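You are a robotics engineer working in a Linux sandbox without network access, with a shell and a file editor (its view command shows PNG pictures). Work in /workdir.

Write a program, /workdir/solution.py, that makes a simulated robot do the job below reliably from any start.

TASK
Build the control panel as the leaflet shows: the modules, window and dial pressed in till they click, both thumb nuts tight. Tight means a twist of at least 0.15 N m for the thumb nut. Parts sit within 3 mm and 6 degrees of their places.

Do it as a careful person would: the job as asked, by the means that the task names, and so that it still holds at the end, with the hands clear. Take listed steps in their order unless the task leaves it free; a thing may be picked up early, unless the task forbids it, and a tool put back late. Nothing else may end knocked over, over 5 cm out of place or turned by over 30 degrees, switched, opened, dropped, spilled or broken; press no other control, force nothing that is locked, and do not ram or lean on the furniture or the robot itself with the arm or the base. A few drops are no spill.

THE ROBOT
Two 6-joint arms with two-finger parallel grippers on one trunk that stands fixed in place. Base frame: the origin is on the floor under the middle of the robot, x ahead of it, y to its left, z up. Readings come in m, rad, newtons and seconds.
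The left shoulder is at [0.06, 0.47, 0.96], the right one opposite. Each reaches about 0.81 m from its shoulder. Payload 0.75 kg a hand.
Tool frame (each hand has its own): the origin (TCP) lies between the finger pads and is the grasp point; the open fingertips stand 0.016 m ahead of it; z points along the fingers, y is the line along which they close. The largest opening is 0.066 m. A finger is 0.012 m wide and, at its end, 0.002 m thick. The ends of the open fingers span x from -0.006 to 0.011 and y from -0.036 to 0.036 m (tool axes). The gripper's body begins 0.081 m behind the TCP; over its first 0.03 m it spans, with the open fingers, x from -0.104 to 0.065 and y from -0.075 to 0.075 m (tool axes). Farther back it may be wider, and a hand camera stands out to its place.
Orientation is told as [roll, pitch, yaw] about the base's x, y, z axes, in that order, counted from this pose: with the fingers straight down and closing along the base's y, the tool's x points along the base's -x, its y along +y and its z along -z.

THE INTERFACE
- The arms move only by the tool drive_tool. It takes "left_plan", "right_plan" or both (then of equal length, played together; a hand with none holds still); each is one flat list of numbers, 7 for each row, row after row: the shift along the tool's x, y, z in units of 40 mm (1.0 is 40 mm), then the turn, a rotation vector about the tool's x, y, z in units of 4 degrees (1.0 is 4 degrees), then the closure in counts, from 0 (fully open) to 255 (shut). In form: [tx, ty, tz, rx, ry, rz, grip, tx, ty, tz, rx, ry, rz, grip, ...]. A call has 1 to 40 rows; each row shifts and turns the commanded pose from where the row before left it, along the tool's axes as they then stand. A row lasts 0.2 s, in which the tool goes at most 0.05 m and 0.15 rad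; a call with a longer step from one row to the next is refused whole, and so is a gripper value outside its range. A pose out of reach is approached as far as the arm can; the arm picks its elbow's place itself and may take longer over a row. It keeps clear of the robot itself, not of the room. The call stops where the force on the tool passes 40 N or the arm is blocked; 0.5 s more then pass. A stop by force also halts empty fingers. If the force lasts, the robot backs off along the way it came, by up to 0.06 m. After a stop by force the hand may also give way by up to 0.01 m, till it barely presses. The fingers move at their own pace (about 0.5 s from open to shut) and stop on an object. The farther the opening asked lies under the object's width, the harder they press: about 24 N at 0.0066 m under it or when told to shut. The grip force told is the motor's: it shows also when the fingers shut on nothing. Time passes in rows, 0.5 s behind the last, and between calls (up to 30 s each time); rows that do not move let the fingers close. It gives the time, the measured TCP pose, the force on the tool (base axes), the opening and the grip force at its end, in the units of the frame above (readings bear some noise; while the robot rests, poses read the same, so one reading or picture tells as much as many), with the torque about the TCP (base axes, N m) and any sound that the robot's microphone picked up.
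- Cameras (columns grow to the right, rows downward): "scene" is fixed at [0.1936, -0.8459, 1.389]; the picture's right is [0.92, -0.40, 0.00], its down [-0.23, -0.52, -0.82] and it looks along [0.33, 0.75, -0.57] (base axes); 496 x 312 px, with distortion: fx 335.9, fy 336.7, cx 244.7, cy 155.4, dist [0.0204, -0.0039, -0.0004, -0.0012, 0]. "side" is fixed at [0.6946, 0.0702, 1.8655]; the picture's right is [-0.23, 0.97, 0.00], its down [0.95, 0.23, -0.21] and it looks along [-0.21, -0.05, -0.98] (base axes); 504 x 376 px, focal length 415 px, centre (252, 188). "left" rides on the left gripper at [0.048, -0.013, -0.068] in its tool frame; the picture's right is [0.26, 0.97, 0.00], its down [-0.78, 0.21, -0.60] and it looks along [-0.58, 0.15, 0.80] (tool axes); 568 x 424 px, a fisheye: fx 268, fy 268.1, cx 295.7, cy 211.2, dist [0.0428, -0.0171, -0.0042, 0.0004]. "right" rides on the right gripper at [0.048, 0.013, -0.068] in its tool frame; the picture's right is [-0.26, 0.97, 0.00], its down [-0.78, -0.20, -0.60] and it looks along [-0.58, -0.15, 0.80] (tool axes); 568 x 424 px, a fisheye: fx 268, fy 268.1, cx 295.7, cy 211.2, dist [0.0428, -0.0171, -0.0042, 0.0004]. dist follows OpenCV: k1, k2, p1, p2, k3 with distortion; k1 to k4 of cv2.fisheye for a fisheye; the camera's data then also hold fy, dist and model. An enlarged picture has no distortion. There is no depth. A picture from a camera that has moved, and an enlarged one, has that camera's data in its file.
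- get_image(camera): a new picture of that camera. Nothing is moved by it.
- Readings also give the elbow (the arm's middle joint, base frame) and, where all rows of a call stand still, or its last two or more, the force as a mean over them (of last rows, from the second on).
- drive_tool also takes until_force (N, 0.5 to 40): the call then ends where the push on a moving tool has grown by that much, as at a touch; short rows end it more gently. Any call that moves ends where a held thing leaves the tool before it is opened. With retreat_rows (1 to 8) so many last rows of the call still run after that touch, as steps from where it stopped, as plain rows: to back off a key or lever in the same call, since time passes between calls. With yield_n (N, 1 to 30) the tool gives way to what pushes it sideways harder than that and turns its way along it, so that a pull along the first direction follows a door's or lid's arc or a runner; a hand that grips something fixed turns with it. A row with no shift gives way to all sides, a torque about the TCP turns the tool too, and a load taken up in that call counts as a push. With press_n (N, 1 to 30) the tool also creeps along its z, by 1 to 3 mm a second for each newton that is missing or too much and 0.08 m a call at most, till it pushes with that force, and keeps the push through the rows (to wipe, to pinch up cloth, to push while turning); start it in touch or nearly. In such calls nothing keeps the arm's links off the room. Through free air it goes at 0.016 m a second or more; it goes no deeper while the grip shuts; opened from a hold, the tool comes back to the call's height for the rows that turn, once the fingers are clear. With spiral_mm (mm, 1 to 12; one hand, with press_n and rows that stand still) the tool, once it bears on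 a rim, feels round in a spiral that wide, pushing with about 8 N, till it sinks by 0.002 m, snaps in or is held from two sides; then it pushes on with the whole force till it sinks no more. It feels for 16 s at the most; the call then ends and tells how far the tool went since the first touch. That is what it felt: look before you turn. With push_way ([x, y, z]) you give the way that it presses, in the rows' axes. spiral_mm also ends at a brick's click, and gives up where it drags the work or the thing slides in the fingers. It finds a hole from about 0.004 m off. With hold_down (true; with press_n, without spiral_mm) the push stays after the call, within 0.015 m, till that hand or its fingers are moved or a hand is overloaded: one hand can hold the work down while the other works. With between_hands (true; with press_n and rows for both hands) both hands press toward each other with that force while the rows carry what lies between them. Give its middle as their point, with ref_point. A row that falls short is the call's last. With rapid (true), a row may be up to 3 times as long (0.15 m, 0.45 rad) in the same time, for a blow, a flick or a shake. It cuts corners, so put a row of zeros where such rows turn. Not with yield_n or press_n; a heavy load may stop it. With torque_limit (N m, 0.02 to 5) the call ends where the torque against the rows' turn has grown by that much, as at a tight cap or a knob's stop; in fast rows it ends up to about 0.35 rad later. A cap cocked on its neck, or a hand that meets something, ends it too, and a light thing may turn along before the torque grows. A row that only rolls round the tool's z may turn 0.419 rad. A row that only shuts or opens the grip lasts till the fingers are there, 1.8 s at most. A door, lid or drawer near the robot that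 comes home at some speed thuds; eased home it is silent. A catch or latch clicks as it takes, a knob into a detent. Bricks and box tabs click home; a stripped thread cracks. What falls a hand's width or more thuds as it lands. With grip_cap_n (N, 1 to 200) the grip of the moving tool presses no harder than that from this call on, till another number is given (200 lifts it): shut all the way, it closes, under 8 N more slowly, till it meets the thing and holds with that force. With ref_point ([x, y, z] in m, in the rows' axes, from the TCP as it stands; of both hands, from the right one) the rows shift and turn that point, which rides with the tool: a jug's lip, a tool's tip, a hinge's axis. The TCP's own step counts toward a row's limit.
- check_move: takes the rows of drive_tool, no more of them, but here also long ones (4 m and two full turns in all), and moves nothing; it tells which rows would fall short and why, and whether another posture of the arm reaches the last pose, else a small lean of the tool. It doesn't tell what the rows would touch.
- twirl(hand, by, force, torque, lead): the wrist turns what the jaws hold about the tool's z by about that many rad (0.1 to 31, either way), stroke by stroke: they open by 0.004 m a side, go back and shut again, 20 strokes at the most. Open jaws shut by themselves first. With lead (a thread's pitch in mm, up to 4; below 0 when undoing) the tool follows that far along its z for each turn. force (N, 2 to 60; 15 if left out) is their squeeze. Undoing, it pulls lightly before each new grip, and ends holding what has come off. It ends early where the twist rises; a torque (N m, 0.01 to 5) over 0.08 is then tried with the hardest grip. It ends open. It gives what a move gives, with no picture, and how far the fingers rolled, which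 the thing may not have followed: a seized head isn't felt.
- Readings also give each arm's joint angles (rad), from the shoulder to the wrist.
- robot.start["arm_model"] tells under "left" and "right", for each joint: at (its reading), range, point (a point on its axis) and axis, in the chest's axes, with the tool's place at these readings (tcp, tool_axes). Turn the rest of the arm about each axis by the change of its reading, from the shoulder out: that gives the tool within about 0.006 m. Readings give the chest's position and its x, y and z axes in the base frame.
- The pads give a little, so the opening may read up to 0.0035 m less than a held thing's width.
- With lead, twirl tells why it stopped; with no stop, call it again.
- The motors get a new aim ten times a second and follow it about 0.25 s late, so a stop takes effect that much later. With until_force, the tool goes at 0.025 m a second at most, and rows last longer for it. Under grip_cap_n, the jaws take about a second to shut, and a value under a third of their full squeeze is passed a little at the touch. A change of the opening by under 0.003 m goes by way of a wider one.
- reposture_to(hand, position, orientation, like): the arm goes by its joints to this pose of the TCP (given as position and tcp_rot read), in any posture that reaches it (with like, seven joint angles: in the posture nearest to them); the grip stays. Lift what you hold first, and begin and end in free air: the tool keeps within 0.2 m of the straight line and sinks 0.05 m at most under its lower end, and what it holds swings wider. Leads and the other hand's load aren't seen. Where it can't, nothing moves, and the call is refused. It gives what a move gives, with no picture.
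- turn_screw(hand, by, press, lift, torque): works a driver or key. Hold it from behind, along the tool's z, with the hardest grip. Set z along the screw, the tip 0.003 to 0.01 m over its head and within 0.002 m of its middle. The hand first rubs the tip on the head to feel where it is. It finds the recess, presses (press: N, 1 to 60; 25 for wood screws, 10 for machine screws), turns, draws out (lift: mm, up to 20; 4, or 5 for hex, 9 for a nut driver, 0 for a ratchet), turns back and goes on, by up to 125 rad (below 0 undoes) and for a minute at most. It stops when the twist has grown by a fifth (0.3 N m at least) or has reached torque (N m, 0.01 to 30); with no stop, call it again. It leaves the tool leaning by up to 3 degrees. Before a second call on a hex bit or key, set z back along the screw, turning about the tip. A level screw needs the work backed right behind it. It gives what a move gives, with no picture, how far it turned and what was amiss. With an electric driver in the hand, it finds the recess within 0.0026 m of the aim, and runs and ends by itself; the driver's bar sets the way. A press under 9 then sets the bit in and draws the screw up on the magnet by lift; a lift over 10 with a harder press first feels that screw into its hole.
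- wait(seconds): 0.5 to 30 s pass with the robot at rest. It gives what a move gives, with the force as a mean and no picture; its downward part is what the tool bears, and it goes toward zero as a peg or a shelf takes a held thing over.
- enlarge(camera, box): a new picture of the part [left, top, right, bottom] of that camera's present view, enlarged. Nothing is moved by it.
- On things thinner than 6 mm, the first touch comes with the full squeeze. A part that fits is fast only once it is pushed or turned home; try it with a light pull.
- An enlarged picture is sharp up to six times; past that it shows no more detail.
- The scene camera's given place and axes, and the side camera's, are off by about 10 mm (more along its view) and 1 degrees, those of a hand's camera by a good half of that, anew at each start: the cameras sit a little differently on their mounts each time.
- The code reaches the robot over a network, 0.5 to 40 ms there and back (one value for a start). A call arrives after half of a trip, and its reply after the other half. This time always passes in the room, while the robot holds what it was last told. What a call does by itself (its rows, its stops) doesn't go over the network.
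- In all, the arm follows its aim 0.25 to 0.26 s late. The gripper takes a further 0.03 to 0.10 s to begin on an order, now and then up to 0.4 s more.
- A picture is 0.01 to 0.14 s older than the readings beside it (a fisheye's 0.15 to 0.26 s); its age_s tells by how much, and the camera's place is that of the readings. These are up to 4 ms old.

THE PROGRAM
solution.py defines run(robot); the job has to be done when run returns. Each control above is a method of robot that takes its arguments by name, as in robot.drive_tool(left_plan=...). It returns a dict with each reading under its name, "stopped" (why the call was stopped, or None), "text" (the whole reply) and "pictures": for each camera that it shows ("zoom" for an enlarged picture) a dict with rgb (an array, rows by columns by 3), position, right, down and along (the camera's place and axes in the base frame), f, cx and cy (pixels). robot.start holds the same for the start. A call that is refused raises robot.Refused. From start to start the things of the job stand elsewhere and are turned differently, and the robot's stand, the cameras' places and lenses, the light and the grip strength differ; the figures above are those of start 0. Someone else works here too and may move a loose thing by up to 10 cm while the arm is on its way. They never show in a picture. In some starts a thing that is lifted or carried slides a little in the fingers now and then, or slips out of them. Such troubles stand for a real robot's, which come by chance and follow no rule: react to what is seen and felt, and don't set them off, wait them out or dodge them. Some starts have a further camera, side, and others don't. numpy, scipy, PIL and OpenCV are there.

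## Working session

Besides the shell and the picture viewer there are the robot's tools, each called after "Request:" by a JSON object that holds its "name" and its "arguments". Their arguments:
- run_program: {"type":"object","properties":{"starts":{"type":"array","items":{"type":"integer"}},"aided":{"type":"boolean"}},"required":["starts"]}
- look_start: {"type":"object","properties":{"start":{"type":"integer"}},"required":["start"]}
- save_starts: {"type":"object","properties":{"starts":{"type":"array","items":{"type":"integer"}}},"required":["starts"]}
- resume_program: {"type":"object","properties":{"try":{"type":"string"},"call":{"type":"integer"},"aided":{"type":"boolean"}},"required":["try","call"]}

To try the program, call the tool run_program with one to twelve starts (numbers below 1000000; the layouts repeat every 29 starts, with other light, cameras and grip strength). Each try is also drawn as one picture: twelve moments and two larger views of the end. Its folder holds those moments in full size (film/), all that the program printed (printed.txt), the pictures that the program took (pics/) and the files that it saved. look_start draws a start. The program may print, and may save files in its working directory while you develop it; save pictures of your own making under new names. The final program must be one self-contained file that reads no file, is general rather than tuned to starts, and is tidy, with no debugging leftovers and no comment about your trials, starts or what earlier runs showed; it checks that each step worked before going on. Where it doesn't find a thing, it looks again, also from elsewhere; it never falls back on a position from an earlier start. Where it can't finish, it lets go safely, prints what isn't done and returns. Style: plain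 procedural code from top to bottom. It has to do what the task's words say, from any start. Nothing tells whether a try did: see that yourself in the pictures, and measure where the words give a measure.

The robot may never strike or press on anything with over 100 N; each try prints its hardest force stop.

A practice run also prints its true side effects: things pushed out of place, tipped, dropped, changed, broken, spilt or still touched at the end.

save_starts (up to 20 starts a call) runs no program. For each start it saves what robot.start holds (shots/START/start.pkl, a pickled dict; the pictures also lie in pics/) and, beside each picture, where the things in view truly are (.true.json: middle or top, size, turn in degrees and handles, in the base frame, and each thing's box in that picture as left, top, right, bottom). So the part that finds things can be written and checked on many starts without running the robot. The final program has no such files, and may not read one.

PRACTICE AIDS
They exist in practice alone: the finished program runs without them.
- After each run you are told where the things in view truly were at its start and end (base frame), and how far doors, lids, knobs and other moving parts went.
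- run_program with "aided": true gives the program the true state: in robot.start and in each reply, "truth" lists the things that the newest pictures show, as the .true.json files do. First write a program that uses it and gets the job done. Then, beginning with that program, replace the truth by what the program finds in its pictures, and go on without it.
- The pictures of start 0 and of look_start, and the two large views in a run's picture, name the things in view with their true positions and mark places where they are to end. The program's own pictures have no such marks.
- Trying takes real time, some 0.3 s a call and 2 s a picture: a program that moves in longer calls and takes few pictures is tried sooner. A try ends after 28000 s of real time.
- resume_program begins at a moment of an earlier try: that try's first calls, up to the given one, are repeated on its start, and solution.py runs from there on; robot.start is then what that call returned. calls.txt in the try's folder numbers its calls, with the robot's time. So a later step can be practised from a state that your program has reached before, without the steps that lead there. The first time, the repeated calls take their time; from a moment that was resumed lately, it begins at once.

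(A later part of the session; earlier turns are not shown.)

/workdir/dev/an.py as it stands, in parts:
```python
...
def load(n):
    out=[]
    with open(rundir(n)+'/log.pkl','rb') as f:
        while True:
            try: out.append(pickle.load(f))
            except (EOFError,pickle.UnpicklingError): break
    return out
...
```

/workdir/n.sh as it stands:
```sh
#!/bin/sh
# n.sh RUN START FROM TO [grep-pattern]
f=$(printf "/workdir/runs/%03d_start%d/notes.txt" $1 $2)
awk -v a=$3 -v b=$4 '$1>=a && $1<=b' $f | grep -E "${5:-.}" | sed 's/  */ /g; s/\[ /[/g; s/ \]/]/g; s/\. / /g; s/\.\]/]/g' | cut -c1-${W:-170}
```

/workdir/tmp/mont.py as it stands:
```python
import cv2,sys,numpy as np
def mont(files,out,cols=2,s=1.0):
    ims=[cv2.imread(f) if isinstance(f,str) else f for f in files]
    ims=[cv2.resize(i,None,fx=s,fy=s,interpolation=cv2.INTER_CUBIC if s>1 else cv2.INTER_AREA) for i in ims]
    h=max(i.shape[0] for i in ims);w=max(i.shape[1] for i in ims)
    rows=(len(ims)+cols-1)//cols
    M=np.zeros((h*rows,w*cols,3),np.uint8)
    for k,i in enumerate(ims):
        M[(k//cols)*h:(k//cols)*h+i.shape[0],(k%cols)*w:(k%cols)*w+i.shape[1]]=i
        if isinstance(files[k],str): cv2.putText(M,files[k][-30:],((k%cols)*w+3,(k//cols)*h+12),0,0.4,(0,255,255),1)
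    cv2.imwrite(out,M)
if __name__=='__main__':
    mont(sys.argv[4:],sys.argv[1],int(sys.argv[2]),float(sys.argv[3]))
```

```bash
cd /workdir; for a in "3 657 680" "7 702 712" "3 1098 1130" "13 1404 1428"; do echo == $a; W=110 ./n.sh 27 $a | grep -v -E "approach|STEP|hold|panel"; done
```

```text
== 3 657 680
661 slid [-0.9 0.3] [4 -1.5 -0.6] 6.70
662 slid [-0.9 0.3] [-0.9 0.3 -0.2] -2.40
663 TEXT heard: pop
663 slid [-0.9 0.3] [-1.1 0.7 -4] 1.50
664 down 0 [-2.6 1.5 10.4 0.3 0.6 -0.1] 2.30
665 down 0 [-0.9 0.7 1.6 0.2 0.3 -0.1] 4.10
666 TEXT heard: snap
666 down 0 [-0.8 0.7 0.3 0.4 0.2 -0.2] 9.50
670 TRUE light ring [-85.4 -0.9] foot 22.00 yaw 79.00 tilt 0 housing [0.51, 0.21] -96.00
672 examine light ring left 0.87 [-0.6 -0.4 -0.4] tilt 0.11 foot 21.98
673 seated? [-0.5 0.1 0.4] [0.1 0.1 3.1]
673 DONE light ring ['pop', 'snap']
676 examine fascia right 0.98 [-2.6 0.7 9.6] tilt 0.56 foot 9.07
676 plan left 9.06 lean 29.34 width 19.30 stretch 541.54
== 7 702 712
705 slid [0.7 -0.7] [-1.7 1.5 -1.4] 5.40
706 slid [0.7 -0.7] [1.5 -0.3 -4.8] 2.20
707 slid [0.7 -0.7] [-0 -0.1 -7.6] -3.90
708 TEXT heard: pop
708 down 0 [-1.8 1.4 5 0.6 0.7 -0.2] 3.30
709 TEXT heard: snap
709 down 0 [-1.1 0.8 -0.7 0.3 0.3 -0.3] 8.40
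== 3 1098 1130
1098 gap 44.40 46.00
1100 mark 0.78 358
1100 seat cost 0.04 detour 2.59
1102 mark 0.49 0
1105 slid [-1 0.3] [2.7 -0.5 -1.6] 4.80
1106 TEXT heard: pop
1106 slid [-1 0.3] [-2.2 0.1 -2.2] -3.90
1107 slid [-1 0.3] [-3 0.8 -6.3] 1.30
1108 TEXT heard: snap
1108 down 0 [-2.3 0.9 0.4 -0.2 -0.7 0.2] 5.70
1109 press 10 [-0 0.1 -0.5]
1110 press 15 [0.1 -0 -0.9]
1111 press 20 [0.1 0.1 -1]
1112 press 25 [-0.7 0.9 -4.6]
1118 mark 0.76 269
1118 mark 0.76 172
1118 examine dial left 0.74 [1 -1.4 3.6] tilt 2.03 foot 33.16
1119 seated? [-0.9 -0.3 -0.5] [1.1 1.7 2]
1119 press again dial 0.01
1121 mark 0.70 0
1121 hover 0.73 [-0.6 0.3 -0.2 0.1 0.6 -0.6]
1123 gap 44.30 46.00
1124 press 10 [-0 0.2 -0.4]
1125 press 15 [0.1 0.3 -0.8]
1126 press 20 [-0.4 0.2 -2]
1127 press 25 [-0.6 0.4 -2.6]
1130 press again selector switch 33.55
1130 press again buzzer 33.26
1130 press again relay 35.00
1130 press again relay 33.74
1130 press again display 29.33
1130 press again coding plug 32.26
1130 DONE dial ['due', 'pop', 'snap']
== 13 1404 1428
1406 mark 0.46 0
1410 slid [-0.9 -0.4] [2 2.6 -1] 5.90
1411 TEXT heard: pop
1411 slid [-0.9 -0.4] [-2.1 -0.7 -2.3] -4.30
1412 slid [-0.9 -0.4] [-2.5 -2 -8] 3.10
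1413 TEXT heard: snap
1413 down 0 [-1.3 -1.8 0.2 -0.2 -0.1 -0.6] 7.80
1414 press 10 [0.2 -0 -0.3]
1415 press 15 [0.1 -0.1 -0.4]
1416 press 20 [-0 -0.1 -0.4]
1417 press 25 [-0 -0.2 -0.4]
1423 mark 0.66 4
1423 mark 0.66 4
1423 examine dial right 0.70 [0.4 0.1 -0.6] tilt 0.92 foot 34.11
1425 mark 0.81 357
1425 examine dial right 0.76 [0.7 -0.7 0.3] tilt 1.57 foot 34.74
1426 seated? [-0.8 -1.6 0.1] [0.5 1.6 4.1]
1426 press again dial 0.71
1428 mark 0.67 359
1428 hover 0.73 [-0.9 1 -0.6 1.4 1.2 -0.1]
```

```bash
cd /workdir; cat runs/0[12]*/notes.txt | grep -o "heard:.*" | cut -c1-80 | sort | uniq -c; for d in runs/02[0-7]*; do awk -v d=$d '/STEP 17/{f=1} /STEP 18/{f=0} f&&/heard|DONE/{printf "%s %s | ", $1, $NF; p=1} END{if(p)print d}' $d/notes.txt; done 2>/dev/null; cat runs/027_start3/printed.txt | tail -5; tail -3 runs/027_start3/calls.txt | cut -c1-300
```

```text
     28 heard: pop
     83 heard: snap
      2 heard: snap, pop
      2 heard: thud
1536 pop | runs/027_start0
1411 pop | 1413 snap | 1439 'snap'] | runs/027_start13
1106 pop | 1108 snap | 1130 'snap'] | runs/027_start3
1118 pop | 1143 'pop'] | runs/027_start7
1169 1588.0 s drive_tool
1170 1588.0 s get_image
1171 1591.9 s drive_tool
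```

```bash
cd /workdir; for a in "7 1112 1143" "7 1170 1200" "0 1530 1545"; do echo == $a; W=110 ./n.sh 27 $a | grep -v -E "approach|STEP|hold|panel|mark|again [a-z ]* [0-9][0-9]\."; done; for s in 0 3 7 13; do grep -E "TRUE selector" runs/027_start$s/notes.txt | tail -1; grep -E "DONE light" runs/027_start$s/notes.txt; done
```

```text
== 7 1112 1143
1114 slid [0.7 -0.7] [-2.7 2.7 -2.5] 4.00
1115 slid [0.7 -0.7] [0.7 -0.6 -2.9] 2.50
1116 slid [0.7 -0.7] [0.9 0.7 -9.9] -4.20
1117 down 0 [0.2 0.8 -1.1 0.4 0.2 -0.2] 8.20
1118 TEXT heard: snap, pop
1118 press 10 [0.1 0.2 -1.5]
1119 press 15 [-0.5 0.8 -2]
1120 press 20 [-0.9 1 -3.7]
1121 press 25 [-1.2 0.9 -5.9]
1127 examine dial left 0.69 [0.6 -1.7 5.7] tilt 0.39 foot 33.37
1129 examine dial left 0.69 [0.1 -1 7.8] tilt 4.34 foot 33.90
1130 seated? [-1.1 0.4 1.2] [0.5 4.5 4.4]
1130 press again dial 0.24
1132 hover 0.75 [-0.4 -0.8 -2.2 -3.9 -0.3 -7.4]
1136 gap 44.70 46.00
1137 press 10 [-1.1 0.8 -2.2]
1138 press 15 [-1.1 0.9 -2.5]
1139 press 20 [-0.9 1.3 -3.1]
1140 press 25 [-1.3 2.6 -6.7]
1143 DONE dial ['due', 'snap', 'pop']
== 7 1170 1200
1170 seat cost 5.88 detour 14.01
1176 slid [-0.8 0.7] [5.7 -2.6 -0.5] 5.80
1177 slid [-0.8 0.7] [1.3 -1.4 -1.8] -3.90
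1178 slid [-0.8 0.7] [-0.4 0.6 -2.7] -2.70
1179 down 0 [-0.5 0.1 -0.6 -0 -0.5 -0.6] 7.00
1180 TEXT heard: snap
1180 press 10 [-0.1 -0.1 -0.8]
1181 TEXT heard: pop
1186 examine window right 0.70 [-0.6 -0.3 3.8] tilt 4.02 foot 29.70
1188 examine window right 0.77 [1.3 -0 3.5] tilt 4.40 foot 29.11
1189 seated? [-0.6 -1.4 2.8] [3.7 2.1 0.6]
1189 press again window 3.70
1191 hover 0.80 [-0.4 3.1 -2.1 -2.8 -0.3 -0.5]
1198 gap 31.30 32.00
1199 TEXT heard: snap
1199 press 10 [-0.8 -0.4 -1.1]
== 0 1530 1545
1533 slid [0.5 0.9] [-2.1 -3.1 -0.5] 7.10
1534 slid [0.5 0.9] [-0.8 0.9 -4.5] 0.90
1535 slid [0.5 0.9] [-1.9 0.9 -8.9] -4.70
1536 TEXT heard: snap, pop
1536 down 0 [-2 -0.2 0.9 0.5 -0.5 -0.4] 9.70
1537 press 10 [-0 0.2 -0.4]
1538 press 15 [0.2 0.4 -0.8]
1539 press 20 [0.4 0.7 -1]
1540 press 25 [-0.3 0.2 -3.5]
133    TRUE selector switch [-85.2 0.1] foot 10.00 yaw 271.00 tilt 0 housing [0.55, -0.035] -94.00
1120 DONE light ring ['pop', 'snap']
163    TRUE selector switch [-85.1 0. ] foot 10.00 yaw 180.00 tilt 0 housing [0.531, 0.201] -92.00
673 DONE light ring ['pop', 'snap']
137    TRUE selector switch [-85.1 0. ] foot 10.00 yaw 268.00 tilt 0 housing [0.518, -0.037] -92.00
716 DONE light ring ['pop', 'snap']
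123    TRUE selector switch [-85.5 -0.1] foot 10.00 yaw -1.00 tilt 0 housing [0.5, -0.099] -84.00
968 DONE light ring ['pop', 'snap']
```

```bash
cd /workdir; W=130 ./n.sh 27 0 1540 1600 | grep -v -E "approach|mark" | head -24; cat v.py | head -20
```

```text
1540 press 25 [-0.3 0.2 -3.5]
1544 STEP 17 dial 1 call 1544 t=2337 cpu=237
1546 examine dial right 0.63 [-1.1 -2.9 2.8] tilt 2.25 foot 32.86
1548 examine dial right 0.42 [-0.5 -4.7 6.6] tilt 4.79 foot 35.67
1550 examine dial right 0.60 [-2 -2.6 3.3] tilt 0.58 foot 34.08
1551 panel 0.97 [-1.5 -1.6 0.6 -0.1 -0.2 1.1]
1551 seated? [-1.1 -0.8 0] [0.3 0.7 9.4]
1551 plan right 0.00 lean 0.58 width 46.00 stretch 521.26
1553 hover 0.60 [1.3 -0.2 -0.8 0.8 -2 2.1]
1558 gap 44.90 46.00
1560 hold 0.85 [0.5 0.1 -1.6 -1.1 1.1 -1.3]
1560 seat cost 0.01 detour 2.78
1562 hold 0.78 [-0.1 0.1 0.2 -0.4 -0.1 -0.1]
1563 panel 0.99 [0.4 -0.4 -0.4 0.1 0 0.1]
1570 slid [-0.9 -0.5] [0.1 0.3 -5.9] 2.00
1571 slid [-0.9 -0.5] [-3.4 -1.1 -3.8] -3.60
1572 slid [-0.9 -0.5] [-3.9 -1.6 -3.2] 5.60
1573 down 0 [-0.7 -0.8 5.2 1 -1.3 -0.3] 9.70
1574 press 10 [-0 0.1 -0.7]
1575 press 15 [0 0.6 -2.2]
1576 press 20 [-1.9 -1 -8]
1577 press 25 [-2.7 -1.3 -10.5]
1581 STEP 17 dial 2 call 1581 t=2385 cpu=243
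1583 examine dial right 0.34 [3 1.7 15] tilt 31.39 foot 33.07
# v.py RUN START n1 n2 ... : contact sheet of overlays (S size, s start, r run, c crop%)
import sys,cv2,os,numpy as np
r,s=map(int,sys.argv[1:3]); ims=[]; S=330; C=100; cv2.imwrite('/workdir/tmp/a.png',np.zeros((8,8)))
for a in sys.argv[3:]:
    if a[0]=='S': S=int(a[1:]); continue
    if a[0]=='s': s=int(a[1:]); continue
    if a[0]=='r': r=int(a[1:]); continue
    if a[0]=='c': C=int(a[1:]); continue
    f=[f for f in ['/workdir/runs/%03d_start%d/v%04d.jpg'%(r,s,int(a)+d) for d in (0,1,-1,2,-2,3,4,5)] if os.path.exists(f)]
    if not f: continue
    im=cv2.imread(f[0]); h,w=im.shape[:2]; i,j=h*(100-C)//200,w*(100-C)//200; im=im[i:h-i,j:w-j]
    k=S/max(im.shape[:2]); im=cv2.resize(im,(int(im.shape[1]*k),int(im.shape[0]*k)),interpolation=cv2.INTER_AREA)
    if C<100: cv2.putText(im,f[0][-8:-4],(2,12),0,.45,(0,255,255),1)
    ims.append(np.pad(im,((0,S-im.shape[0]),(0,S-im.shape[1]),(0,0))))
c=min(len(ims),1400//S); ims+=[ims[0]*0]*(-len(ims)%c); cv2.imwrite('/workdir/tmp/a.png',np.vstack([np.hstack(ims[i:i+c]) for i in range(0,len(ims),c)]))
```

```bash
cd /workdir; python3 v.py 27 0 S270 1546 1550 1553 1560 1563 1583 1585 s7 1127 1129 1132
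```

```text
[ WARN:0@0.024] global loadsave.cpp:1063 imwrite_ Unsupported depth image for selected encoder is fallbacked to CV_8U.
```

View /workdir/tmp/a.png

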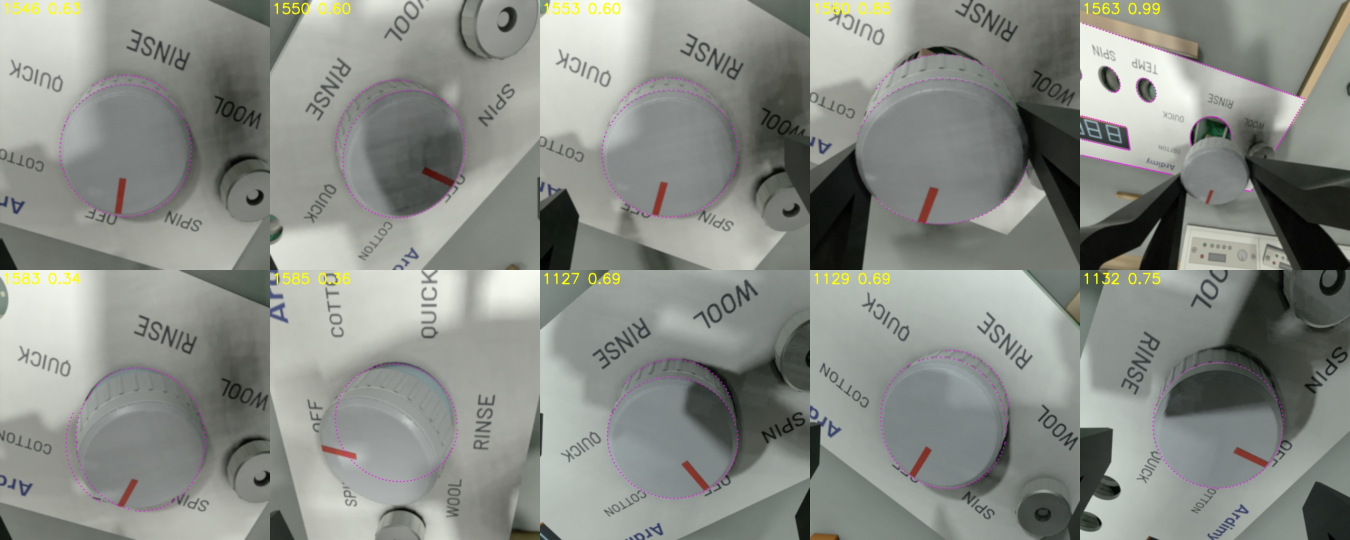

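```bash
cd /workdir; cat > tmp/pops.py <<'E'
import glob,re,sys
for d in sorted(glob.glob('runs/0%s_*'%sys.argv[1])):
    try: L=open(d+'/notes.txt').read().split('\n')
    except: continue
    step='';last=None;out=[];prev=''
    for i,l in enumerate(L):
        if 'STEP' in l: step=l.split()[3][:5]
        if 'heard' in l:
            n=int(l.split()[0]); s=l.split('heard: ')[1]
            nxt=L[i+1].split(); what=' '.join(nxt[1:3]) if nxt and nxt[0]==str(n) else 'after %s+%d'%(prev.split()[1],n-int(prev.split()[0]))
            if 'pop' in s: out.append('%s@%d %s(%s)'%(step,n,s,what[:14]))
        elif l: prev=l
    if out: print(d[5:],'; '.join(out))
E
python3 tmp/pops.py "2[0-8]"; cat runs/02[0-8]*/notes.txt | grep -A1 "heard: snap" | grep -v -E "heard|^--" | awk '{print $2,($2=="press"?$3:"")}' | sort | uniq -c
```

```text
023_start13 selec@151 pop(after TROUBLE+)
023_start6 light@138 pop(slid [)
027_start0 light@1112 pop(down 0); dial@1536 snap, pop(down 0)
027_start12 codin@308 pop(after press+1)
027_start13 buzze@219 pop(after down+1); relay@377 pop(after press+2); relay@461 pop(after press+1); relay@478 pop(after press+2); light@960 pop(down 0); dial@1411 pop(slid [-0.9)
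027_start3 relay@299 pop(after down+1); light@663 pop(slid [-0.9); dial@1106 pop(slid [-1.)
027_start6 light@738 pop(down 0)
027_start7 displ@188 pop(after press+1); relay@262 pop(after press+2); light@708 pop(down 0); dial@1118 snap, pop(press 10); windo@1181 pop(after press+1)
028_start17 selec@282 pop(after press+1); selec@297 pop(after press+1); relay@502 pop(after press+1)
028_start2 codin@334 pop(after press+1)
028_start9 relay@402 pop(TRIAL T)
      9 TRIAL 
      1 TRUE 
     24 down 
      3 gap 
      4 hold 
     12 press 10
      4 press 15
      3 press 20
      1 press 25
     17 slid 
```

```bash
cd /workdir; cat ins.py | head -30; python3 ins.py 27 button | cut -c1-150 | awk 'NR%2==0' | head -24
```

```text
# ins.py RUN [all] : insertion attempts (failed ones unless 'all')
import sys,glob,re,numpy as np,collections
r=int(sys.argv[1]); C=collections.defaultdict(lambda:[0,0])
num=lambda s:[np.array([float(x) for x in g.split()]) for g in re.findall(r'\[([^\]]*)\]',s)]
for d in sorted(glob.glob('/workdir/runs/%03d_start*'%r)):
    s=d.split('start')[1]; A=[]; cur=None
    for l in open(d+'/notes.txt'):
        m=re.match(r'(\d+) STEP (\d+) (.*) (\d+) call',l)
        if m: name=m[3]; step=m[2]; cur=None
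        elif ' plan ' in l: plan=l.split(); 
        elif ' slid [' in l:
            if cur is None or len(cur['s'])==3: cur=dict(n=l.split()[0],name=name,step=step,s=[],d=[],h='',t='',arm=plan[2][0],w=plan[7]); A.append(cur)
            w,p=num(l)[:2]; w=w/np.linalg.norm(w); cur['w2']=w; cur['s'].append('%.0f,%.0f,%.1f'%(p[:2]@w,p[1]*w[0]-p[0]*w[1],p[2]))
        elif cur and ' down ' in l and 'set' not in l: cur['d'].append(num(l)[0][2])
        elif cur and 'heard' in l: cur['h']+=l.split('heard:')[1].strip()[0]
        elif cur and 'TRUE' in l and not cur['t']: cur['t']=' '.join(l[l.index('['):l.index('housing')].split())
        elif 'DONE' in l and A: A[-1]['ok']=A[-1]['step']==step
    for a in A:
        C[a['name']][0]+=1; C[a['name']][1]+=bool(a.get('ok'))
        if sys.argv[2:] and re.search(sys.argv[2],a['name']) or not sys.argv[2:] and not a.get('ok'): print(s,a['n'],a['name'][-7:],a['arm'],a['w'][:-3],'+' if a.get('ok') else '-',np.round(a['w2'],1),' | '.join(a['s']),'down',len(a['d']),*(a['d'][:1]+a['d'][-1:]),a['h'],a['t'].replace('.00',''))
print(dict(C))
0 678  button r 14 + [-1.   0.3] -5,-4,-0.9 | -0,-0,-2.0 | 0,-0,-1.8 down 2 7.6 0.2  [ 4. -24.7] foot 10 yaw 37 tilt 0
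0 979  button r 14 + [-0.8 -0.6] -3,-1,-3.8 | 3,0,-2.5 | 2,-0,-2.6 down 1 -1.7 -1.7  [ 60.6 -25.8] foot 10 yaw 152 tilt 0
0 1067  button r 14 + [-0.8 -0.6] -3,-0,-2.8 | 3,1,-1.1 | 3,-1,-2.1 down 1 -0.3 -0.3  [101. 21.3] foot 10 yaw -30 tilt 0
12 448  button r 14 + [-0.9 -0.5] -4,1,-1.7 | 2,1,-1.8 | 2,0,-2.2 down 1 -0.2 -0.2  [ 4.6 -24.9] foot 10 yaw 213 tilt 0
12 564  button r 14 + [0.9 0.4] -3,0,-2.3 | 2,-1,-3.7 | 3,-1,-4.5 down 1 -0.6 -0.6  [ 61.2 -24.8] foot 10 yaw 225 tilt 0
12 648  button r 14 + [-0.9 -0.4] -4,0,-1.7 | 2,0,-3.3 | 5,-0,-6.6 down 1 -0.4 -0.4  [99.9 21.3] foot 10 yaw -25 tilt 0
13 628  button r 14 - [-0.7 -0.7] -2,1,-2.5 | 5,0,-0.9 | 4,-0,-0.5 down 4 9.3 9.3  [ 9.6 -28.4] foot 20 yaw 134 tilt 0
13 654  button r 14 - [-0.7 -0.7] -2,0,-2.9 | 4,1,-0.5 | 4,1,-0.1 down 4 9.7 10.0  [ 10.8 -26.5] foot 19 yaw 133 tilt 0
13 872  button r 14 + [-0.8 -0.5] -4,1,-2.0 | 1,0,-1.7 | 1,-0,-4.8 down 1 -0.1 -0.1  [ 94.8 -26.1] foot 10 yaw 113 tilt 0
3 327  button l 14 + [ 0.9 -0.5] -4,1,-1.4 | 2,1,-3.2 | 2,1,-4.5 down 1 -0.3 -0.3  [-24.1 -24.9] foot 10 yaw 195 tilt 0
3 374  button l 14 - [-0.8  0.6] -3,-1,-3.0 | 4,-0,-0.7 | 4,0,-0.3 down 4 9.4 8.4  [ 29.4 -26.5] foot 18 yaw -64 tilt 1
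3 403  button l 14 - [-0.8  0.6] -3,-0,-2.2 | 4,0,-0.7 | 5,-1,-0.2 down 4 9.4 9.4  [ 28.5 -28.5] foot 19 yaw -71 tilt 1
3 590  button l 14 + [-0.8  0.6] -3,0,-3.4 | 3,-0,-0.7 | 1,-0,-1.1 down 1 -0.6 -0.6  [ 59.5 -25.9] foot 10 yaw 5 tilt 0
3 637  button l 14 + [-0.8  0.6] -3,-0,-3.9 | 3,-2,-0.9 | 1,-1,-1.8 down 2 6.5 -0.8  [99.3 21.5] foot 10 yaw 169 tilt 0
6 454  button r 14 + [-0.7 -0.7] -0,-2,-5.7 | 3,-1,-1.3 | 6,-1,-8.4 down 1 1.0 1.0  [ 3.9 -24.9] foot 10 yaw 139 tilt 0
6 657  button r 14 + [0.8 0.6] -3,-0,0.6 | 3,1,0.0 | 5,0,-0.3 down 5 9.4 -0.6  [ 94.5 -26.1] foot 10 yaw 168 tilt 0
7 300  button l 14 + [ 0.7 -0.7] -4,1,-1.4 | 2,1,-3.4 | 0,1,-6.9 down 1 -0.3 -0.3  [-25.1 -25.9] foot 10 yaw -78 tilt 0
7 414  button r 14 + [-0.7 -0.7] -4,0,-1.4 | 3,0,-1.4 | 2,-0,-2.6 down 1 -0.2 -0.2  [ 32.9 -24.9] foot 10 yaw 192 tilt 0
7 677  button r 14 + [-0.8 -0.6] -3,-0,-3.2 | 3,0,-1.0 | 3,-1,-2.2 down 2 1.9 -0.3  [100.6 21.8] foot 10 yaw 261 tilt 0
```

```bash
cd /workdir; python3 ins.py 27 "fascia|board" | cut -c1-150; for a in "0 1150 1170" "6 752 772" "13 970 982"; do echo == $a; W=120 ./n.sh 27 $a | grep -v -E "approach|STEP|mark|down|slid"; done
```

```text
0 89 t board r 19 + [1. 0.] -4,-0,-1.5 | 1,3,-4.3 | 2,-3,-9.4 down 2 2.3 0.7  [0. 0.] foot 8 yaw 0 tilt 0
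0 1163 fascia r 59 - [ 1.  -0.1] -3,1,0.3 | 1,3,0.8 | 2,2,0.9 down 4 16.1 15.8  [25.7 4.2] foot 34 yaw 0 tilt 2
0 1233 fascia r 59 + [ 1.  -0.1] -2,-1,-2.5 | -0,-0,-5.7 | -1,-2,-10.2 down 1 0.7 0.7  [ 0.1 -1. ] foot 20 yaw 0 tilt 0
12 87 t board r 19 + [1.  0.1] -5,-2,-3.0 | 2,-1,-6.9 | 3,-2,-8.6 down 2 3.2 0.3  [1.1 0.9] foot 8 yaw 0 tilt 0
12 732 fascia r 59 + [1.  0.2] -3,1,-0.5 | 1,-1,-4.2 | 1,-0,-7.1 down 2 0.8 0.5  [0. 0.] foot 20 yaw 0 tilt 0
13 86 t board r 19 + [1. 0.] -3,-2,-1.8 | 3,1,-1.2 | 4,2,-0.1 down 6 21.7 0.3  [0. 0.] foot 8 yaw 0 tilt 0
13 998 fascia r 19 + [1.  0.1] -1,-0,-1.0 | 1,-1,-4.9 | 0,-1,-9.1 down 1 1.8 1.8  [ 1. -0.1] foot 20 yaw 1 tilt 0
3 85 t board l 19 + [1. 0.] -6,1,-3.0 | 3,0,-7.1 | 2,2,-8.0 down 2 2.7 -0.4  [-1. -0.] foot 8 yaw 0 tilt 0
3 709 fascia l 19 + [ 1.  -0.1] -4,-0,-0.1 | 2,-1,-3.4 | 0,-1,-9.0 down 1 2.6 2.6  [ 0.1 -1. ] foot 20 yaw 0 tilt 0
6 90 t board r 19 + [ 1. -0.] -4,-1,-3.5 | 0,-0,-8.7 | -0,-2,-10.3 down 1 -0.9 -0.9  [ 0. -1.] foot 8 yaw 0 tilt 0
6 764 fascia r 59 - [-1.   0.1] -3,1,-0.6 | 1,0,-0.5 | 3,1,-3.3 down 5 8.4 8.5  [-0.9 -1.1] foot 20 yaw -1 tilt 3
6 796 fascia r 59 - [-1.  0.] -3,1,-1.2 | 2,0,-2.3 | 3,0,-4.0 down 5 8.1 8.1  [-1. -1.] foot 20 yaw -1 tilt 3
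6 841 fascia r 19 + [ 1. -0.] -2,-0,-0.8 | -0,-1,-4.1 | -0,-1,-8.6 down 2 1.0 1.0  [1. 0.] foot 20 yaw 0 tilt 0
7 92 t board r 19 + [1.  0.1] -4,-2,-3.8 | 2,1,-7.6 | 2,-3,-10.6 down 1 -0.3 -0.3  [-0. -1.] foot 8 yaw 0 tilt 0
7 753 fascia r 59 + [1. 0.] -3,1,-1.0 | 1,-1,-5.0 | 0,-2,-7.7 down 1 2.9 2.9 s [ 1. -1.] foot 20 yaw 0 tilt 0
{'circuit board': [6, 6], 'selector switch': [10, 6], 'display': [6, 6], 'buzzer': [9, 6], 'coding plug': [11, 5], 'relay': [14, 10], 'grey button': [
== 0 1150 1170
1151 panel 0.87 [-0.1 -0.2 -0.3 0 -0.1 -0]
1153 hover 0.57 [0.7 1.1 -0.8 -0.1 -0.3 -0]
1156 gap 58.80 59.30
1158 hold 0.56 [1.3 0.2 -0.4 0.3 -0.2 -0]
1158 hold 0.56 [1.4 0.2 -0.4 0.3 -0.2 -0]
1158 seat cost 6.42 detour 12.75
1160 hold 0.55 [0 -0.1 0.5 -0.2 0.3 -0.1]
1160 hold 0.54 [0 -0 0.5 -0.1 0.4 -0]
1170 TRUE fascia [25.7 4.2] foot 34.00 yaw 0.00 tilt 2 housing [0.54, -0.017] -97.00
1170 TROUBLE the fascia doesn't go into its seat
== 6 752 772
753 hover 0.97 [0.6 0 -0.4 0.1 -0.1 -0]
757 gap 58.80 59.30
759 hold 0.95 [-0.5 0.1 0.9 -0 -0 0]
759 seat cost 0.64 detour 4.48
761 hold 0.90 [-0.1 0 0 0.1 -0 -0]
772 TRUE fascia [-0.9 -1.1] foot 20.00 yaw -1.00 tilt 3 housing [0.471, -0.064] -93.00
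772 TROUBLE the fascia doesn't go into its seat
== 13 970 982
971 examine fascia right 0.98 [-3.1 0.2 9.4] tilt 0.35 foot 8.90
971 plan right 1.81 lean 0.35 width 59.30 stretch 442.63
973 panel 0.86 [1.2 2.7 -0.2 0.1 0 -0.1]
975 hover 0.95 [0.1 0.1 -0.2 -0 -0 -0]
977 gap 59.00 59.30
979 hold 0.93 [0.8 -0 -0.6 0.2 -0 -0.1]
979 seat cost 0.49 detour 4.31
980 TEXT stopped in row 7 (right hand): the held thing left the tool; the commanded pose is now the measured one
980 TROUBLE stopped in row 7 (right hand): the held thing left the tool; the commanded pose is now the measured one
982 in step True [1.2 -7.4 -0.7 -0.8 -2.2 2.7]
```

```bash
cd /workdir; for a in "6 760 772" "6 792 801" "13 83 95" "12 732 737" "3 709 713" "7 753 757"; do echo == $a; W=100 ./n.sh 27 $a | grep -E "down" | head -3; done; W=130 ./n.sh 27 6 851 1125 | grep -v -E "approach|  ?turn| nut 0| gap|hold|slid \[|hover" | head -50
```

```text
== 6 760 772
767 down 0 [-3.4 -0.3 8.4 -0.1 0.2 -0.3] 8.20
768 down 0 [-3.3 -0.2 8.3 -0.1 0.2 -0.3] 11.60
769 down 1.20 [-3.2 -1 8.2 -0.2 0.4 -0.1] 8.70
== 6 792 801
799 down 0 [-2.4 -0.1 8.1 0.1 -0 -0.1] 9.10
800 down 0 [-2.1 0.2 8 0.3 -0 -0.1] 12.80
801 down 1.20 [-1.4 0.3 7.9 0.2 -0.1 -0.2] 9.50
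== 13 83 95
89 down 0 [4.3 1.6 21.7 0.5 -0.7 -0.1] 11.00
90 down 1.20 [4.4 -0.2 21.6 0.5 -0.4 -0.1] 7.10
91 down 2.40 [4.5 1.1 21.9 0.5 -0.3 -0.2] 0.90
== 12 732 737
735 down 0 [-0.2 -0.7 0.8 -0.6 0.6 -0.1] 6.70
736 down 0 [1 -0.1 0.5 -0.6 0.2 0] 10.10
== 3 709 713
712 down 0 [0 -0.1 2.6 0.9 0.8 -0] 8.70
== 7 753 757
756 down 0 [0.4 -1.7 2.9 -0.6 0.2 0.3] 8.80
851 examine fascia right 0.98 [-2.1 -0.8 -0.3] tilt 0.18 foot 20.52
851 seated? [2.9 -3.5 0.8 0.2 -0 -0.7]
851 DONE fascia []
853 examine thumb nut right 0.84 [0.9 -0.5 0.5] tilt 0.31 foot -0.09
853 plan left 1.74 lean 20.00 width 22.00 stretch 528.24
862 seat cost 0.96 detour 3.87
865 panel 0.97 [-0.5 -1.3 0.1 -0.3 -0 0]
871 down 0 [1.8 0.7 2.9 -0.2 0.2 0.5] 10.40
875 STEP 15 thumb nut 1 call 875 t=1445 cpu=156
877 examine thumb nut left 0.76 [-1.7 0.3 2.2] tilt 0.83 foot 38.51
878 panel 0.99 [0.3 0.9 0.2 -0.1 -0 -0]
878 seated? [-0.4 0.3 -0] [0.3 0.8 0.5]
1009 TROUBLE something is in the way
1009 STEP 15 thumb nut 2 call 1009 t=1578 cpu=157
1009 slide panel right 0.00 [-9.9 5.3 0 0 0 0]
1012 panel 0.51 [-1.1 2 -11.8 -0.1 0 -3.1]
1012 panel 0.91 [-8.8 2.3 -0.2 0 -0 -3.2]
1020 panel 0.96 [2.3 -1.8 -0 -0 -0.2 -2.4]
1020 slid panel [-2.4 1.8 0.2 -0 0.2 2.4]
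1020 slide panel right 0.00 [-4.9 5.1 0 0 0 0]
1022 panel 0.88 [1.1 -1.4 1.2 0.4 0.3 -0.1]
1030 panel 0.93 [4.3 -5.4 -1.1 -0.1 -0.2 0]
1030 slid panel [-4.5 5.6 -0.1 0 0 0]
1030 slide panel right 0.00 [-4.9 5.1 0 0 0 0]
1032 panel 0.90 [1.4 -1 0.9 0.4 0.3 -0.2]
1040 panel 0.95 [4.3 -4.9 -0.8 -0.1 -0.1 -0.2]
1040 slid panel [-4.4 5.1 -0.1 -0 -0.1 0.2]
1040 slide panel right 0.00 [-4.9 5.1 0 0 0 0]
1042 panel 0.90 [0.8 -1.2 1.1 0.5 0.3 -0.1]
1050 panel 0.93 [3.8 -5.2 -1.3 -0 -0.2 -0.3]
1050 slid panel [-4 5.4 0.2 -0 0.1 0.3]
1053 examine thumb nut left 0.75 [3.1 -4.7 6.3] tilt 0.41 foot 33.71
1054 panel 0.99 [0.1 -1 0.4 -0.1 -0 -0]
1054 seated? [-0.9 -1 -0.3] [0 0.4 2.3]
1106 DONE thumb nut []
1109 examine thumb nut right 0.79 [0 -0.1 1.2] tilt 0.23 foot 0.56
1109 plan right 0.39 lean 0.23 width 22.00 stretch 253.32
1115 seat cost 0.00 detour 2.64
1118 panel 0.43 [1.8 -5.8 -3.6 -0.1 0.1 -3.9]
1118 panel 0.95 [-6.2 -4.5 -0.6 -0.1 -0.1 -4]
1124 down 0 [-1.8 -0.8 8.7 0.4 -0.5 -0.2] 14.90
```

```bash
cd /workdir; python3 ins.py 27 "nut" | cut -c1-110|head -14; W=120 ./n.sh 27 6 1125 1300 | grep -v -E "approach" | head -12;  W=120 ./n.sh 27 12 831 960 | grep -v -E "approach" | head -24; python3 v.py 27 6 S200 1117 1118 1130 1132 1134 1143 s12 833 835 837 846 935 937 942 945
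```

```text
0 1283 umb nut r 22 + [-0.8 -0.6] -1,0,-3.7 | 3,-0,-4.0 | 4,-1,-7.2 down 1 4.7 4.7  
0 1487 umb nut r 22 + [1.  0.1] -3,-0,-1.7 | 1,-1,-4.9 | 1,-1,-6.8 down 1 5.1 5.1  
12 798 umb nut r 22 + [0.7 0.7] -6,-1,-2.6 | 1,0,-4.8 | 0,0,-7.6 down 1 4.4 4.4  
13 1058 umb nut l 22 - [ 0.7 -0.7] -3,-4,-2.2 | 1,-4,-1.7 | 2,-4,-1.3 down 3 10.3 -1.7  
13 1101 umb nut l 22 + [ 0.7 -0.7] -0,-0,0.1 | 1,-1,-1.8 | 1,0,-2.9 down 1 4.5 4.5  
13 1278 umb nut r 22 + [0.9 0.5] -3,-1,-2.6 | 0,0,-3.6 | 0,-0,-7.7 down 1 4.1 4.1  
3 731 umb nut l 22 - [ 1.  -0.2] -4,1,-2.6 | 5,0,-1.0 | 6,-0,-1.2 down 4 10.3 6.2  
3 762 umb nut l 22 + [-1.   0.2] -4,1,-2.4 | 1,-0,-1.7 | -0,0,-4.5 down 1 4.3 4.3  
3 948 umb nut l 22 + [ 0.8 -0.6] -2,1,-2.3 | 2,-1,-2.4 | 1,0,-7.0 down 1 4.6 4.6  
6 868 umb nut l 22 + [-0.7  0.7] -5,0,-1.0 | 0,-0,-1.3 | 0,-2,-4.7 down 1 2.9 2.9  
6 1121 umb nut r 22 - [-0.8 -0.6] -1,-0,-2.2 | 3,-0,-0.9 | 3,-0,-1.9 down 1 8.7 8.7  
7 797 umb nut l 22 + [ 0.8 -0.6] -3,1,-2.5 | 1,1,-3.3 | 1,1,-7.7 down 1 3.7 3.7  
7 949 umb nut r 22 + [0.8 0.6] -3,0,-2.0 | 2,0,-2.2 | 2,-0,-2.4 down 1 5.0 5.0  
{'circuit board': [6, 6], 'selector switch': [10, 6], 'display': [6, 6], 'buzzer': [9, 6], 'coding plug': [11,
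1128 STEP 16 thumb nut 1 call 1128 t=1732 cpu=164
1130 examine thumb nut right 0.63 [0.2 -8.1 1.4] tilt 93.91 foot 40.62
1132 examine thumb nut right 0.62 [-9.2 -12 -4.4] tilt 109.03 foot 33.53
1134 examine thumb nut right 0.51 [-10.5 -4.5 -15.4] tilt 88.87 foot 24.21
1136 examine thumb nut right 0.60 [-12.8 -15.5 -18.1] tilt 113.44 foot 19.64
1140 search thumb nut 2.48 [494.2 -164 759.9]
1142 examine thumb nut right 0.49 [-0.3 -4 0.6] tilt 90.97 foot 0.95
1144 examine thumb nut right 0.92 [-1.7 -0.2 1.3] tilt 97.16 foot 0.87
1146 examine thumb nut right 0.00 [-1.7 -0.2 -2.6] tilt 0.00 foot 0.87
1148 examine thumb nut right 0.00 [-1.7 -0.2 -2.6] tilt 0.00 foot 0.87
1148 search thumb nut 1.96 [480 -216 761.5]
1150 examine thumb nut right 0.76 [4.8 3.3 -1.9] tilt 127.27 foot -1.99
831 DONE thumb nut []
831 STEP 16 thumb nut 0 call 831 t=1211 cpu=145
832 TEXT heard: thud
833 examine thumb nut right 0.25 [7.5 -8 6] tilt 90.53 foot 3.00
835 examine thumb nut right 0.19 [7.2 -6.1 1] tilt 99.20 foot -2.93
837 examine thumb nut right 0.17 [5.7 -10.7 6.5] tilt 95.07 foot 2.98
839 examine thumb nut right 0.31 [-10.2 2.2 -1.5] tilt 46.73 foot -4.00
843 search thumb nut 1.95 [396 -677.2 753.7]
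845 examine thumb nut right 0.34 [10.6 6.4 1] tilt 68.99 foot -6.00
847 examine thumb nut right 0.30 [18.7 -7.9 0.9] tilt 66.76 foot -6.01
849 examine thumb nut right 0.37 [12.5 2.9 1] tilt 68.92 foot -6.00
851 examine thumb nut right 0.28 [-4.7 -9.3 0.1] tilt 48.35 foot -6.01
851 search thumb nut 1.82 [423.5 -606.8 757.1]
853 examine thumb nut right 0.34 [-9.8 3.7 -0.4] tilt 94.35 foot -4.00
855 examine thumb nut right 0.38 [-7.5 6.6 6.2] tilt 88.32 foot 2.94
857 examine thumb nut right 0.55 [1.5 4.8 7.8] tilt 108.82 foot 2.97
859 examine thumb nut right 0.56 [0.3 3.1 1.2] tilt 122.50 foot -4.06
885 search thumb nut 2.09 [408.2 -638.6 749.1]
887 examine thumb nut right 0.48 [12.3 7.8 -4.4] tilt 3.40 foot -13.00
889 examine thumb nut right 0.59 [-8.3 -2.5 -3.7] tilt 10.85 foot -13.00
891 examine thumb nut right 0.37 [-10.3 -1.5 -1.5] tilt 92.46 foot -13.01
893 examine thumb nut right 0.41 [-9 -2.8 0.2] tilt 127.96 foot -13.04
893 search thumb nut 2.03 [381.5 -655 748.5]
895 examine thumb nut right 0.51 [16.6 6 -2.7] tilt 8.00 foot -12.37[ WARN:0@0.007] global loadsave.cpp:1063 imwrite_ Unsupported depth image for selected encoder is fallbacked to CV_8U.
```

View /workdir/tmp/a.png

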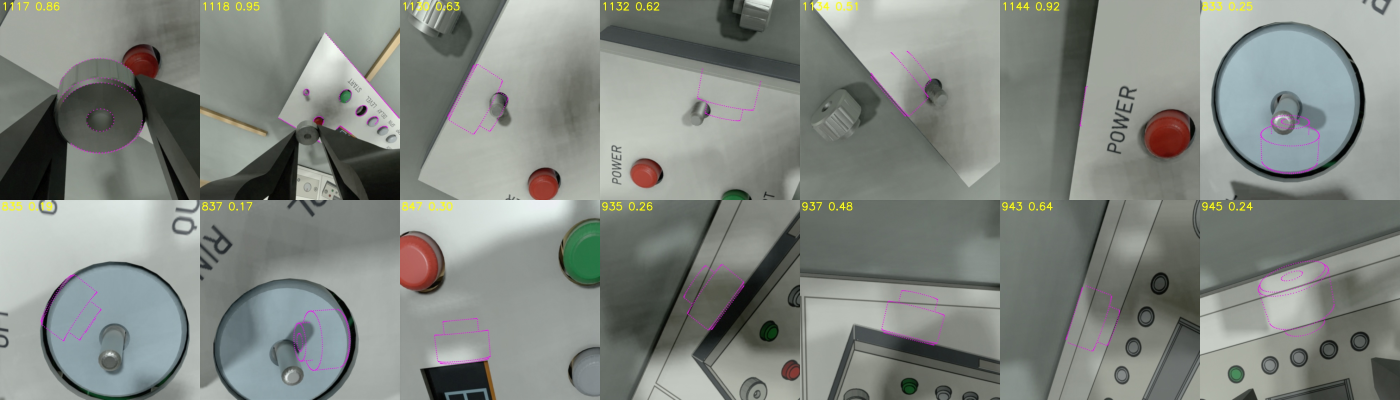

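```bash
cd /workdir; W=100 ./n.sh 27 12 738 831 | grep -v -E "approach|hold|slid \[|gap|hover" | cut -c1-80 | tail -42; for s in 0 3 7 13 6; do echo start $s; awk '/ turn /{printf "%s ",$(NF-1)*100} / nut 0/{printf "| "} /DONE thumb/{print ""}' runs/027_start$s/notes.txt | rev | cut -c1-150 | rev; done
```

```text
740 STEP 14 fascia 2 call 740 t=1082 cpu=136
742 examine fascia right 0.96 [-0.7 1.2 0.1] tilt 0.55 foot 20.01
742 seated? [-1.1 0.5 0.6 0.5 0.1 -0.1]
742 DONE fascia []
742 STEP 15 thumb nut 0 call 742 t=1085 cpu=137
742 slide panel right 0.00 [-19.9 -1.6 0 0 0 0]
744 panel 0.96 [0.7 -0.3 -0.2 0.2 -0 -0]
752 panel 0.95 [9.1 -0.1 0.6 0.1 -0.1 -3.5]
752 slid panel [-9.2 0.1 -0.4 0 -0.4 3.5]
752 slide panel right 0.00 [-15 -1.2 0 0 0 0]
754 panel 0.96 [0.8 0 -0.6 0.2 -0.1 -0.1]
762 panel 0.96 [7.5 0.2 0.4 0.1 -0.1 -2.7]
762 slid panel [-7.5 -0.2 0.2 0 -0.1 2.7]
762 slide panel right 0.00 [-10 -0.8 0 0 0 0]
764 panel 0.95 [0.3 -0.1 -0.1 0.1 -0.1 -0.1]
772 panel 0.97 [5.8 -0.6 -0.1 0.1 0 -1.5]
772 slid panel [-5.8 0.7 0.2 0 -0.1 1.5]
772 slide panel right 0.00 [-5.4 4.6 0 0 0 0]
774 panel 0.97 [0.1 0.2 -0.3 0.1 -0.1 -0.1]
782 panel 0.97 [4 -3.4 0.2 0.1 -0.1 -0.4]
782 slid panel [-4 3.4 0.1 -0.1 0.1 0.4]
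784 examine thumb nut right 0.66 [0.5 0.3 0.2] tilt 0.63 foot -0.49
786 examine thumb nut right 0.75 [0.3 -0.3 0.6] tilt 1.49 foot -0.20
786 plan right 1.83 lean 18.97 width 22.00 stretch 324.00
793 seat cost 0.94 detour 5.11
796 panel 0.97 [-0.6 -0.7 -0.4 -0.1 -0 -0.3]
801 down 0 [0.1 0.4 4.4 -0.4 0.4 0.4] 11.50
805 STEP 15 thumb nut 1 call 805 t=1177 cpu=143
805 slide panel right 0.00 [-5 -0.4 0 0 0 0]
807 panel 0.97 [1.5 1.4 0.6 0.1 0.1 0.2]
815 panel 0.97 [3.8 1.3 -0.7 -0 0.1 -0.8]
815 slid panel [-3.8 -1.3 0.1 -0.1 -0.1 0.8]
817 examine thumb nut right 0.77 [-0.1 0.2 1.4] tilt 0.22 foot 37.66
818 panel 0.95 [-0.7 -0.5 -0.1 0.3 -0.1 0.4]
818 seated? [0.8 0.1 0] [0.1 0.1 1.4]
820 nut 0.84 [510.2 -46.5 786.6]
825 turn 1.96 [-0.3 0.6 -5] 0.14 21.00
826 turn 1.16 [0.9 0.7 -2] 0.65 19.80
827 turn 0.90 [1.4 -0.6 -0.2] 1.29 19.90
828 turn 0.63 [2.3 -1.8 -0.2] 1.87 20.10
831 DONE thumb nut []
831 STEP 16 thumb nut 0 call 831 t=1211 cpu=145
start 0
start 3
start 7
start 13
start 6bash: rev: command not found
bash: rev: command not found
bash: rev: command not found
bash: rev: command not found
bash: rev: command not found
bash: rev: command not found
bash: rev: command not found
bash: rev: command not found
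bash: rev: command not found
bash: rev: command not found
```

```bash
cd /workdir; cat > dev/lg.py <<'E'
# lg.py RUN START FROM TO : readings
import sys; sys.path.insert(0,'/workdir/dev')
import an,numpy as np
r,s,a,b=map(int,sys.argv[1:5]); L=an.load((r,s)); np.set_printoptions(precision=2,suppress=True,linewidth=200)
for n in range(a,b+1):
    name,kw,q,t=L[n]; h='left' if 'left_plan' in kw or kw.get('hand')=='left' else 'right'
    if h+'_position' in q: print(n,name[:5],h[0],len(kw.get(h+'_plan',[]))//7,'t%.1f'%q['time'],np.round(np.array(q[h+'_position'])*1e3).astype(int),'F',np.round(q[h+'_ft_force']).astype(int),'T',np.array(q[h+'_torque']),'gap %.1f'%(q[h+'_finger_gap']*1e3),'g',q[h+'_grip_force'],'j',np.array(q[h+'_joint angles'])[4:])
E
python3 dev/lg.py 27 12 821 832; for s in 0 3 7 13 6; do echo start $s; awk '/ turn /{s=s sprintf("%d ",$(NF-1)*100)} / nut 0/{s=s "| "} /DONE thumb/{print substr(s,length(s)-130); s=""}' runs/027_start$s/notes.txt; done; python3 v.py 27 12 S300 807 817 818 820
```

```text
821 drive r 3 t1201.1 [507 -59 804] F [1 2 2] T [-0.03  0.12 -0.08] gap 35.8 g 0.1 j [ 0.04  1.06 -2.77]
822 drive r 1 t1201.8 [506 -60 802] F [ 6  6 -5] T [ 0.04 -0.12  0.04] gap 35.8 g 0.1 j [ 0.04  1.05 -2.77]
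823 drive r 1 t1202.5 [507 -59 806] F [10 10 -3] T [ 0.06 -0.05  0.06] gap 35.8 g 0.0 j [ 0.04  1.04 -2.77]
824 drive r 3 t1203.8 [507 -59 806] F [16 13  0] T [-0.23  0.06  0.04] gap 20.6 g 33.1 j [ 0.04  1.04 -2.77]
825 drive r 3 t1204.9 [507 -57 801] F [-7 -6 11] T [-0.08 -0.24  0.14] gap 21.0 g 32.9 j [ 0.03  1.05 -1.98]
826 drive r 3 t1206.0 [509 -56 800] F [-7 -7 14] T [-0.73 -0.56  0.65] gap 19.8 g 32.8 j [ 0.02  1.06 -1.21]
827 drive r 1 t1207.0 [509 -57 799] F [ 7  5 18] T [-1.68 -0.62  1.29] gap 19.9 g 32.9 j [ 0.01  1.06 -0.96]
828 drive r 1 t1207.7 [511 -58 799] F [ 8  4 19] T [-2.05 -0.86  1.87] gap 20.1 g 32.6 j [-0.01  1.05 -0.72]
829 drive r 1 t1208.4 [510 -58 799] F [-3 -1  8] T [-1.26 -0.19 -0.05] gap 20.2 g 33.6 j [-0.01  1.06 -0.71]
830 drive r 3 t1209.7 [514 -60 801] F [-6 -5  8] T [-1.04 -0.46  0.36] gap 35.6 g 0.1 j [-0.02  1.06 -0.73]
831 drive r 4 t1211.0 [515 -64 827] F [ 0  0 -8] T [-0.16 -0.27  0.13] gap 36.2 g 0.2 j [-0.03  1.15 -0.74]
832 drive r 18 t1215.2 [ 530 -582  829] F [-6  2  6] T [ 0.18 -0.11  0.14] gap 66.1 g 0.1 j [ 0.04  1.1  -0.01]
start 0
 33 20 28 28 26 24 24 | 17 15 24 28 26 26 26 22 10 20 28 25 31 26 28 24 31 32 23 | 23 22 15 20 28 30 26 24 15 20 28 21 24 31 30 35 
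| | 6 5 18 18 16 34 39 41 
start 3
 9 10 15 12 3 | 0 14 7 8 16 5 7 | 15 12 15 5 13 12 15 | 6 12 8 15 12 12 11 | 12 10 6 12 9 7 13 | 12 10 14 9 14 13 41 | 31 21 24 34 
4 12 11 5 12 | 11 11 7 14 15 9 9 | 12 13 11 7 13 16 10 | 10 10 8 13 12 12 11 | 11 9 9 14 12 18 11 | 11 6 11 14 13 41 25 31 27 | 36 
start 7
 -1 7 4 8 | 10 5 6 4 5 10 2 | 3 5 8 13 13 6 5 5 5 5 3 7 10 9 10 4 3 | 3 9 5 6 8 7 6 | 10 6 8 3 10 9 7 | 11 9 5 4 4 5 13 | 31 41 46 
3 16 | 11 18 17 12 16 21 22 | 12 16 20 13 13 13 12 | 19 19 16 24 20 17 20 | 13 13 18 18 15 21 16 | 14 15 19 17 18 19 51 | 41 31 36 
start 13
3 7 14 12 10 12 9 | 11 18 13 9 11 8 14 | 8 9 16 7 12 13 16 | 13 11 9 11 11 9 9 | 12 11 10 10 10 14 8 | 10 14 16 13 7 24 39 | 40 41 
11 16 13 11 | 10 15 13 7 13 17 13 | 10 12 12 9 11 13 14 | 13 13 15 12 16 13 7 | 10 11 13 11 12 20 9 | 10 16 17 12 14 19 37 | 46 40 
start 6
6 23 23 16 15 | 10 7 13 9 14 14 20 13 13 13 17 19 18 19 19 | | 16 24 10 16 13 15 12 | 9 8 15 12 16 32 31 | 34 20 20 31 27 48 32 38 [ WARN:0@0.007] global loadsave.cpp:1063 imwrite_ Unsupported depth image for selected encoder is fallbacked to CV_8U.
```

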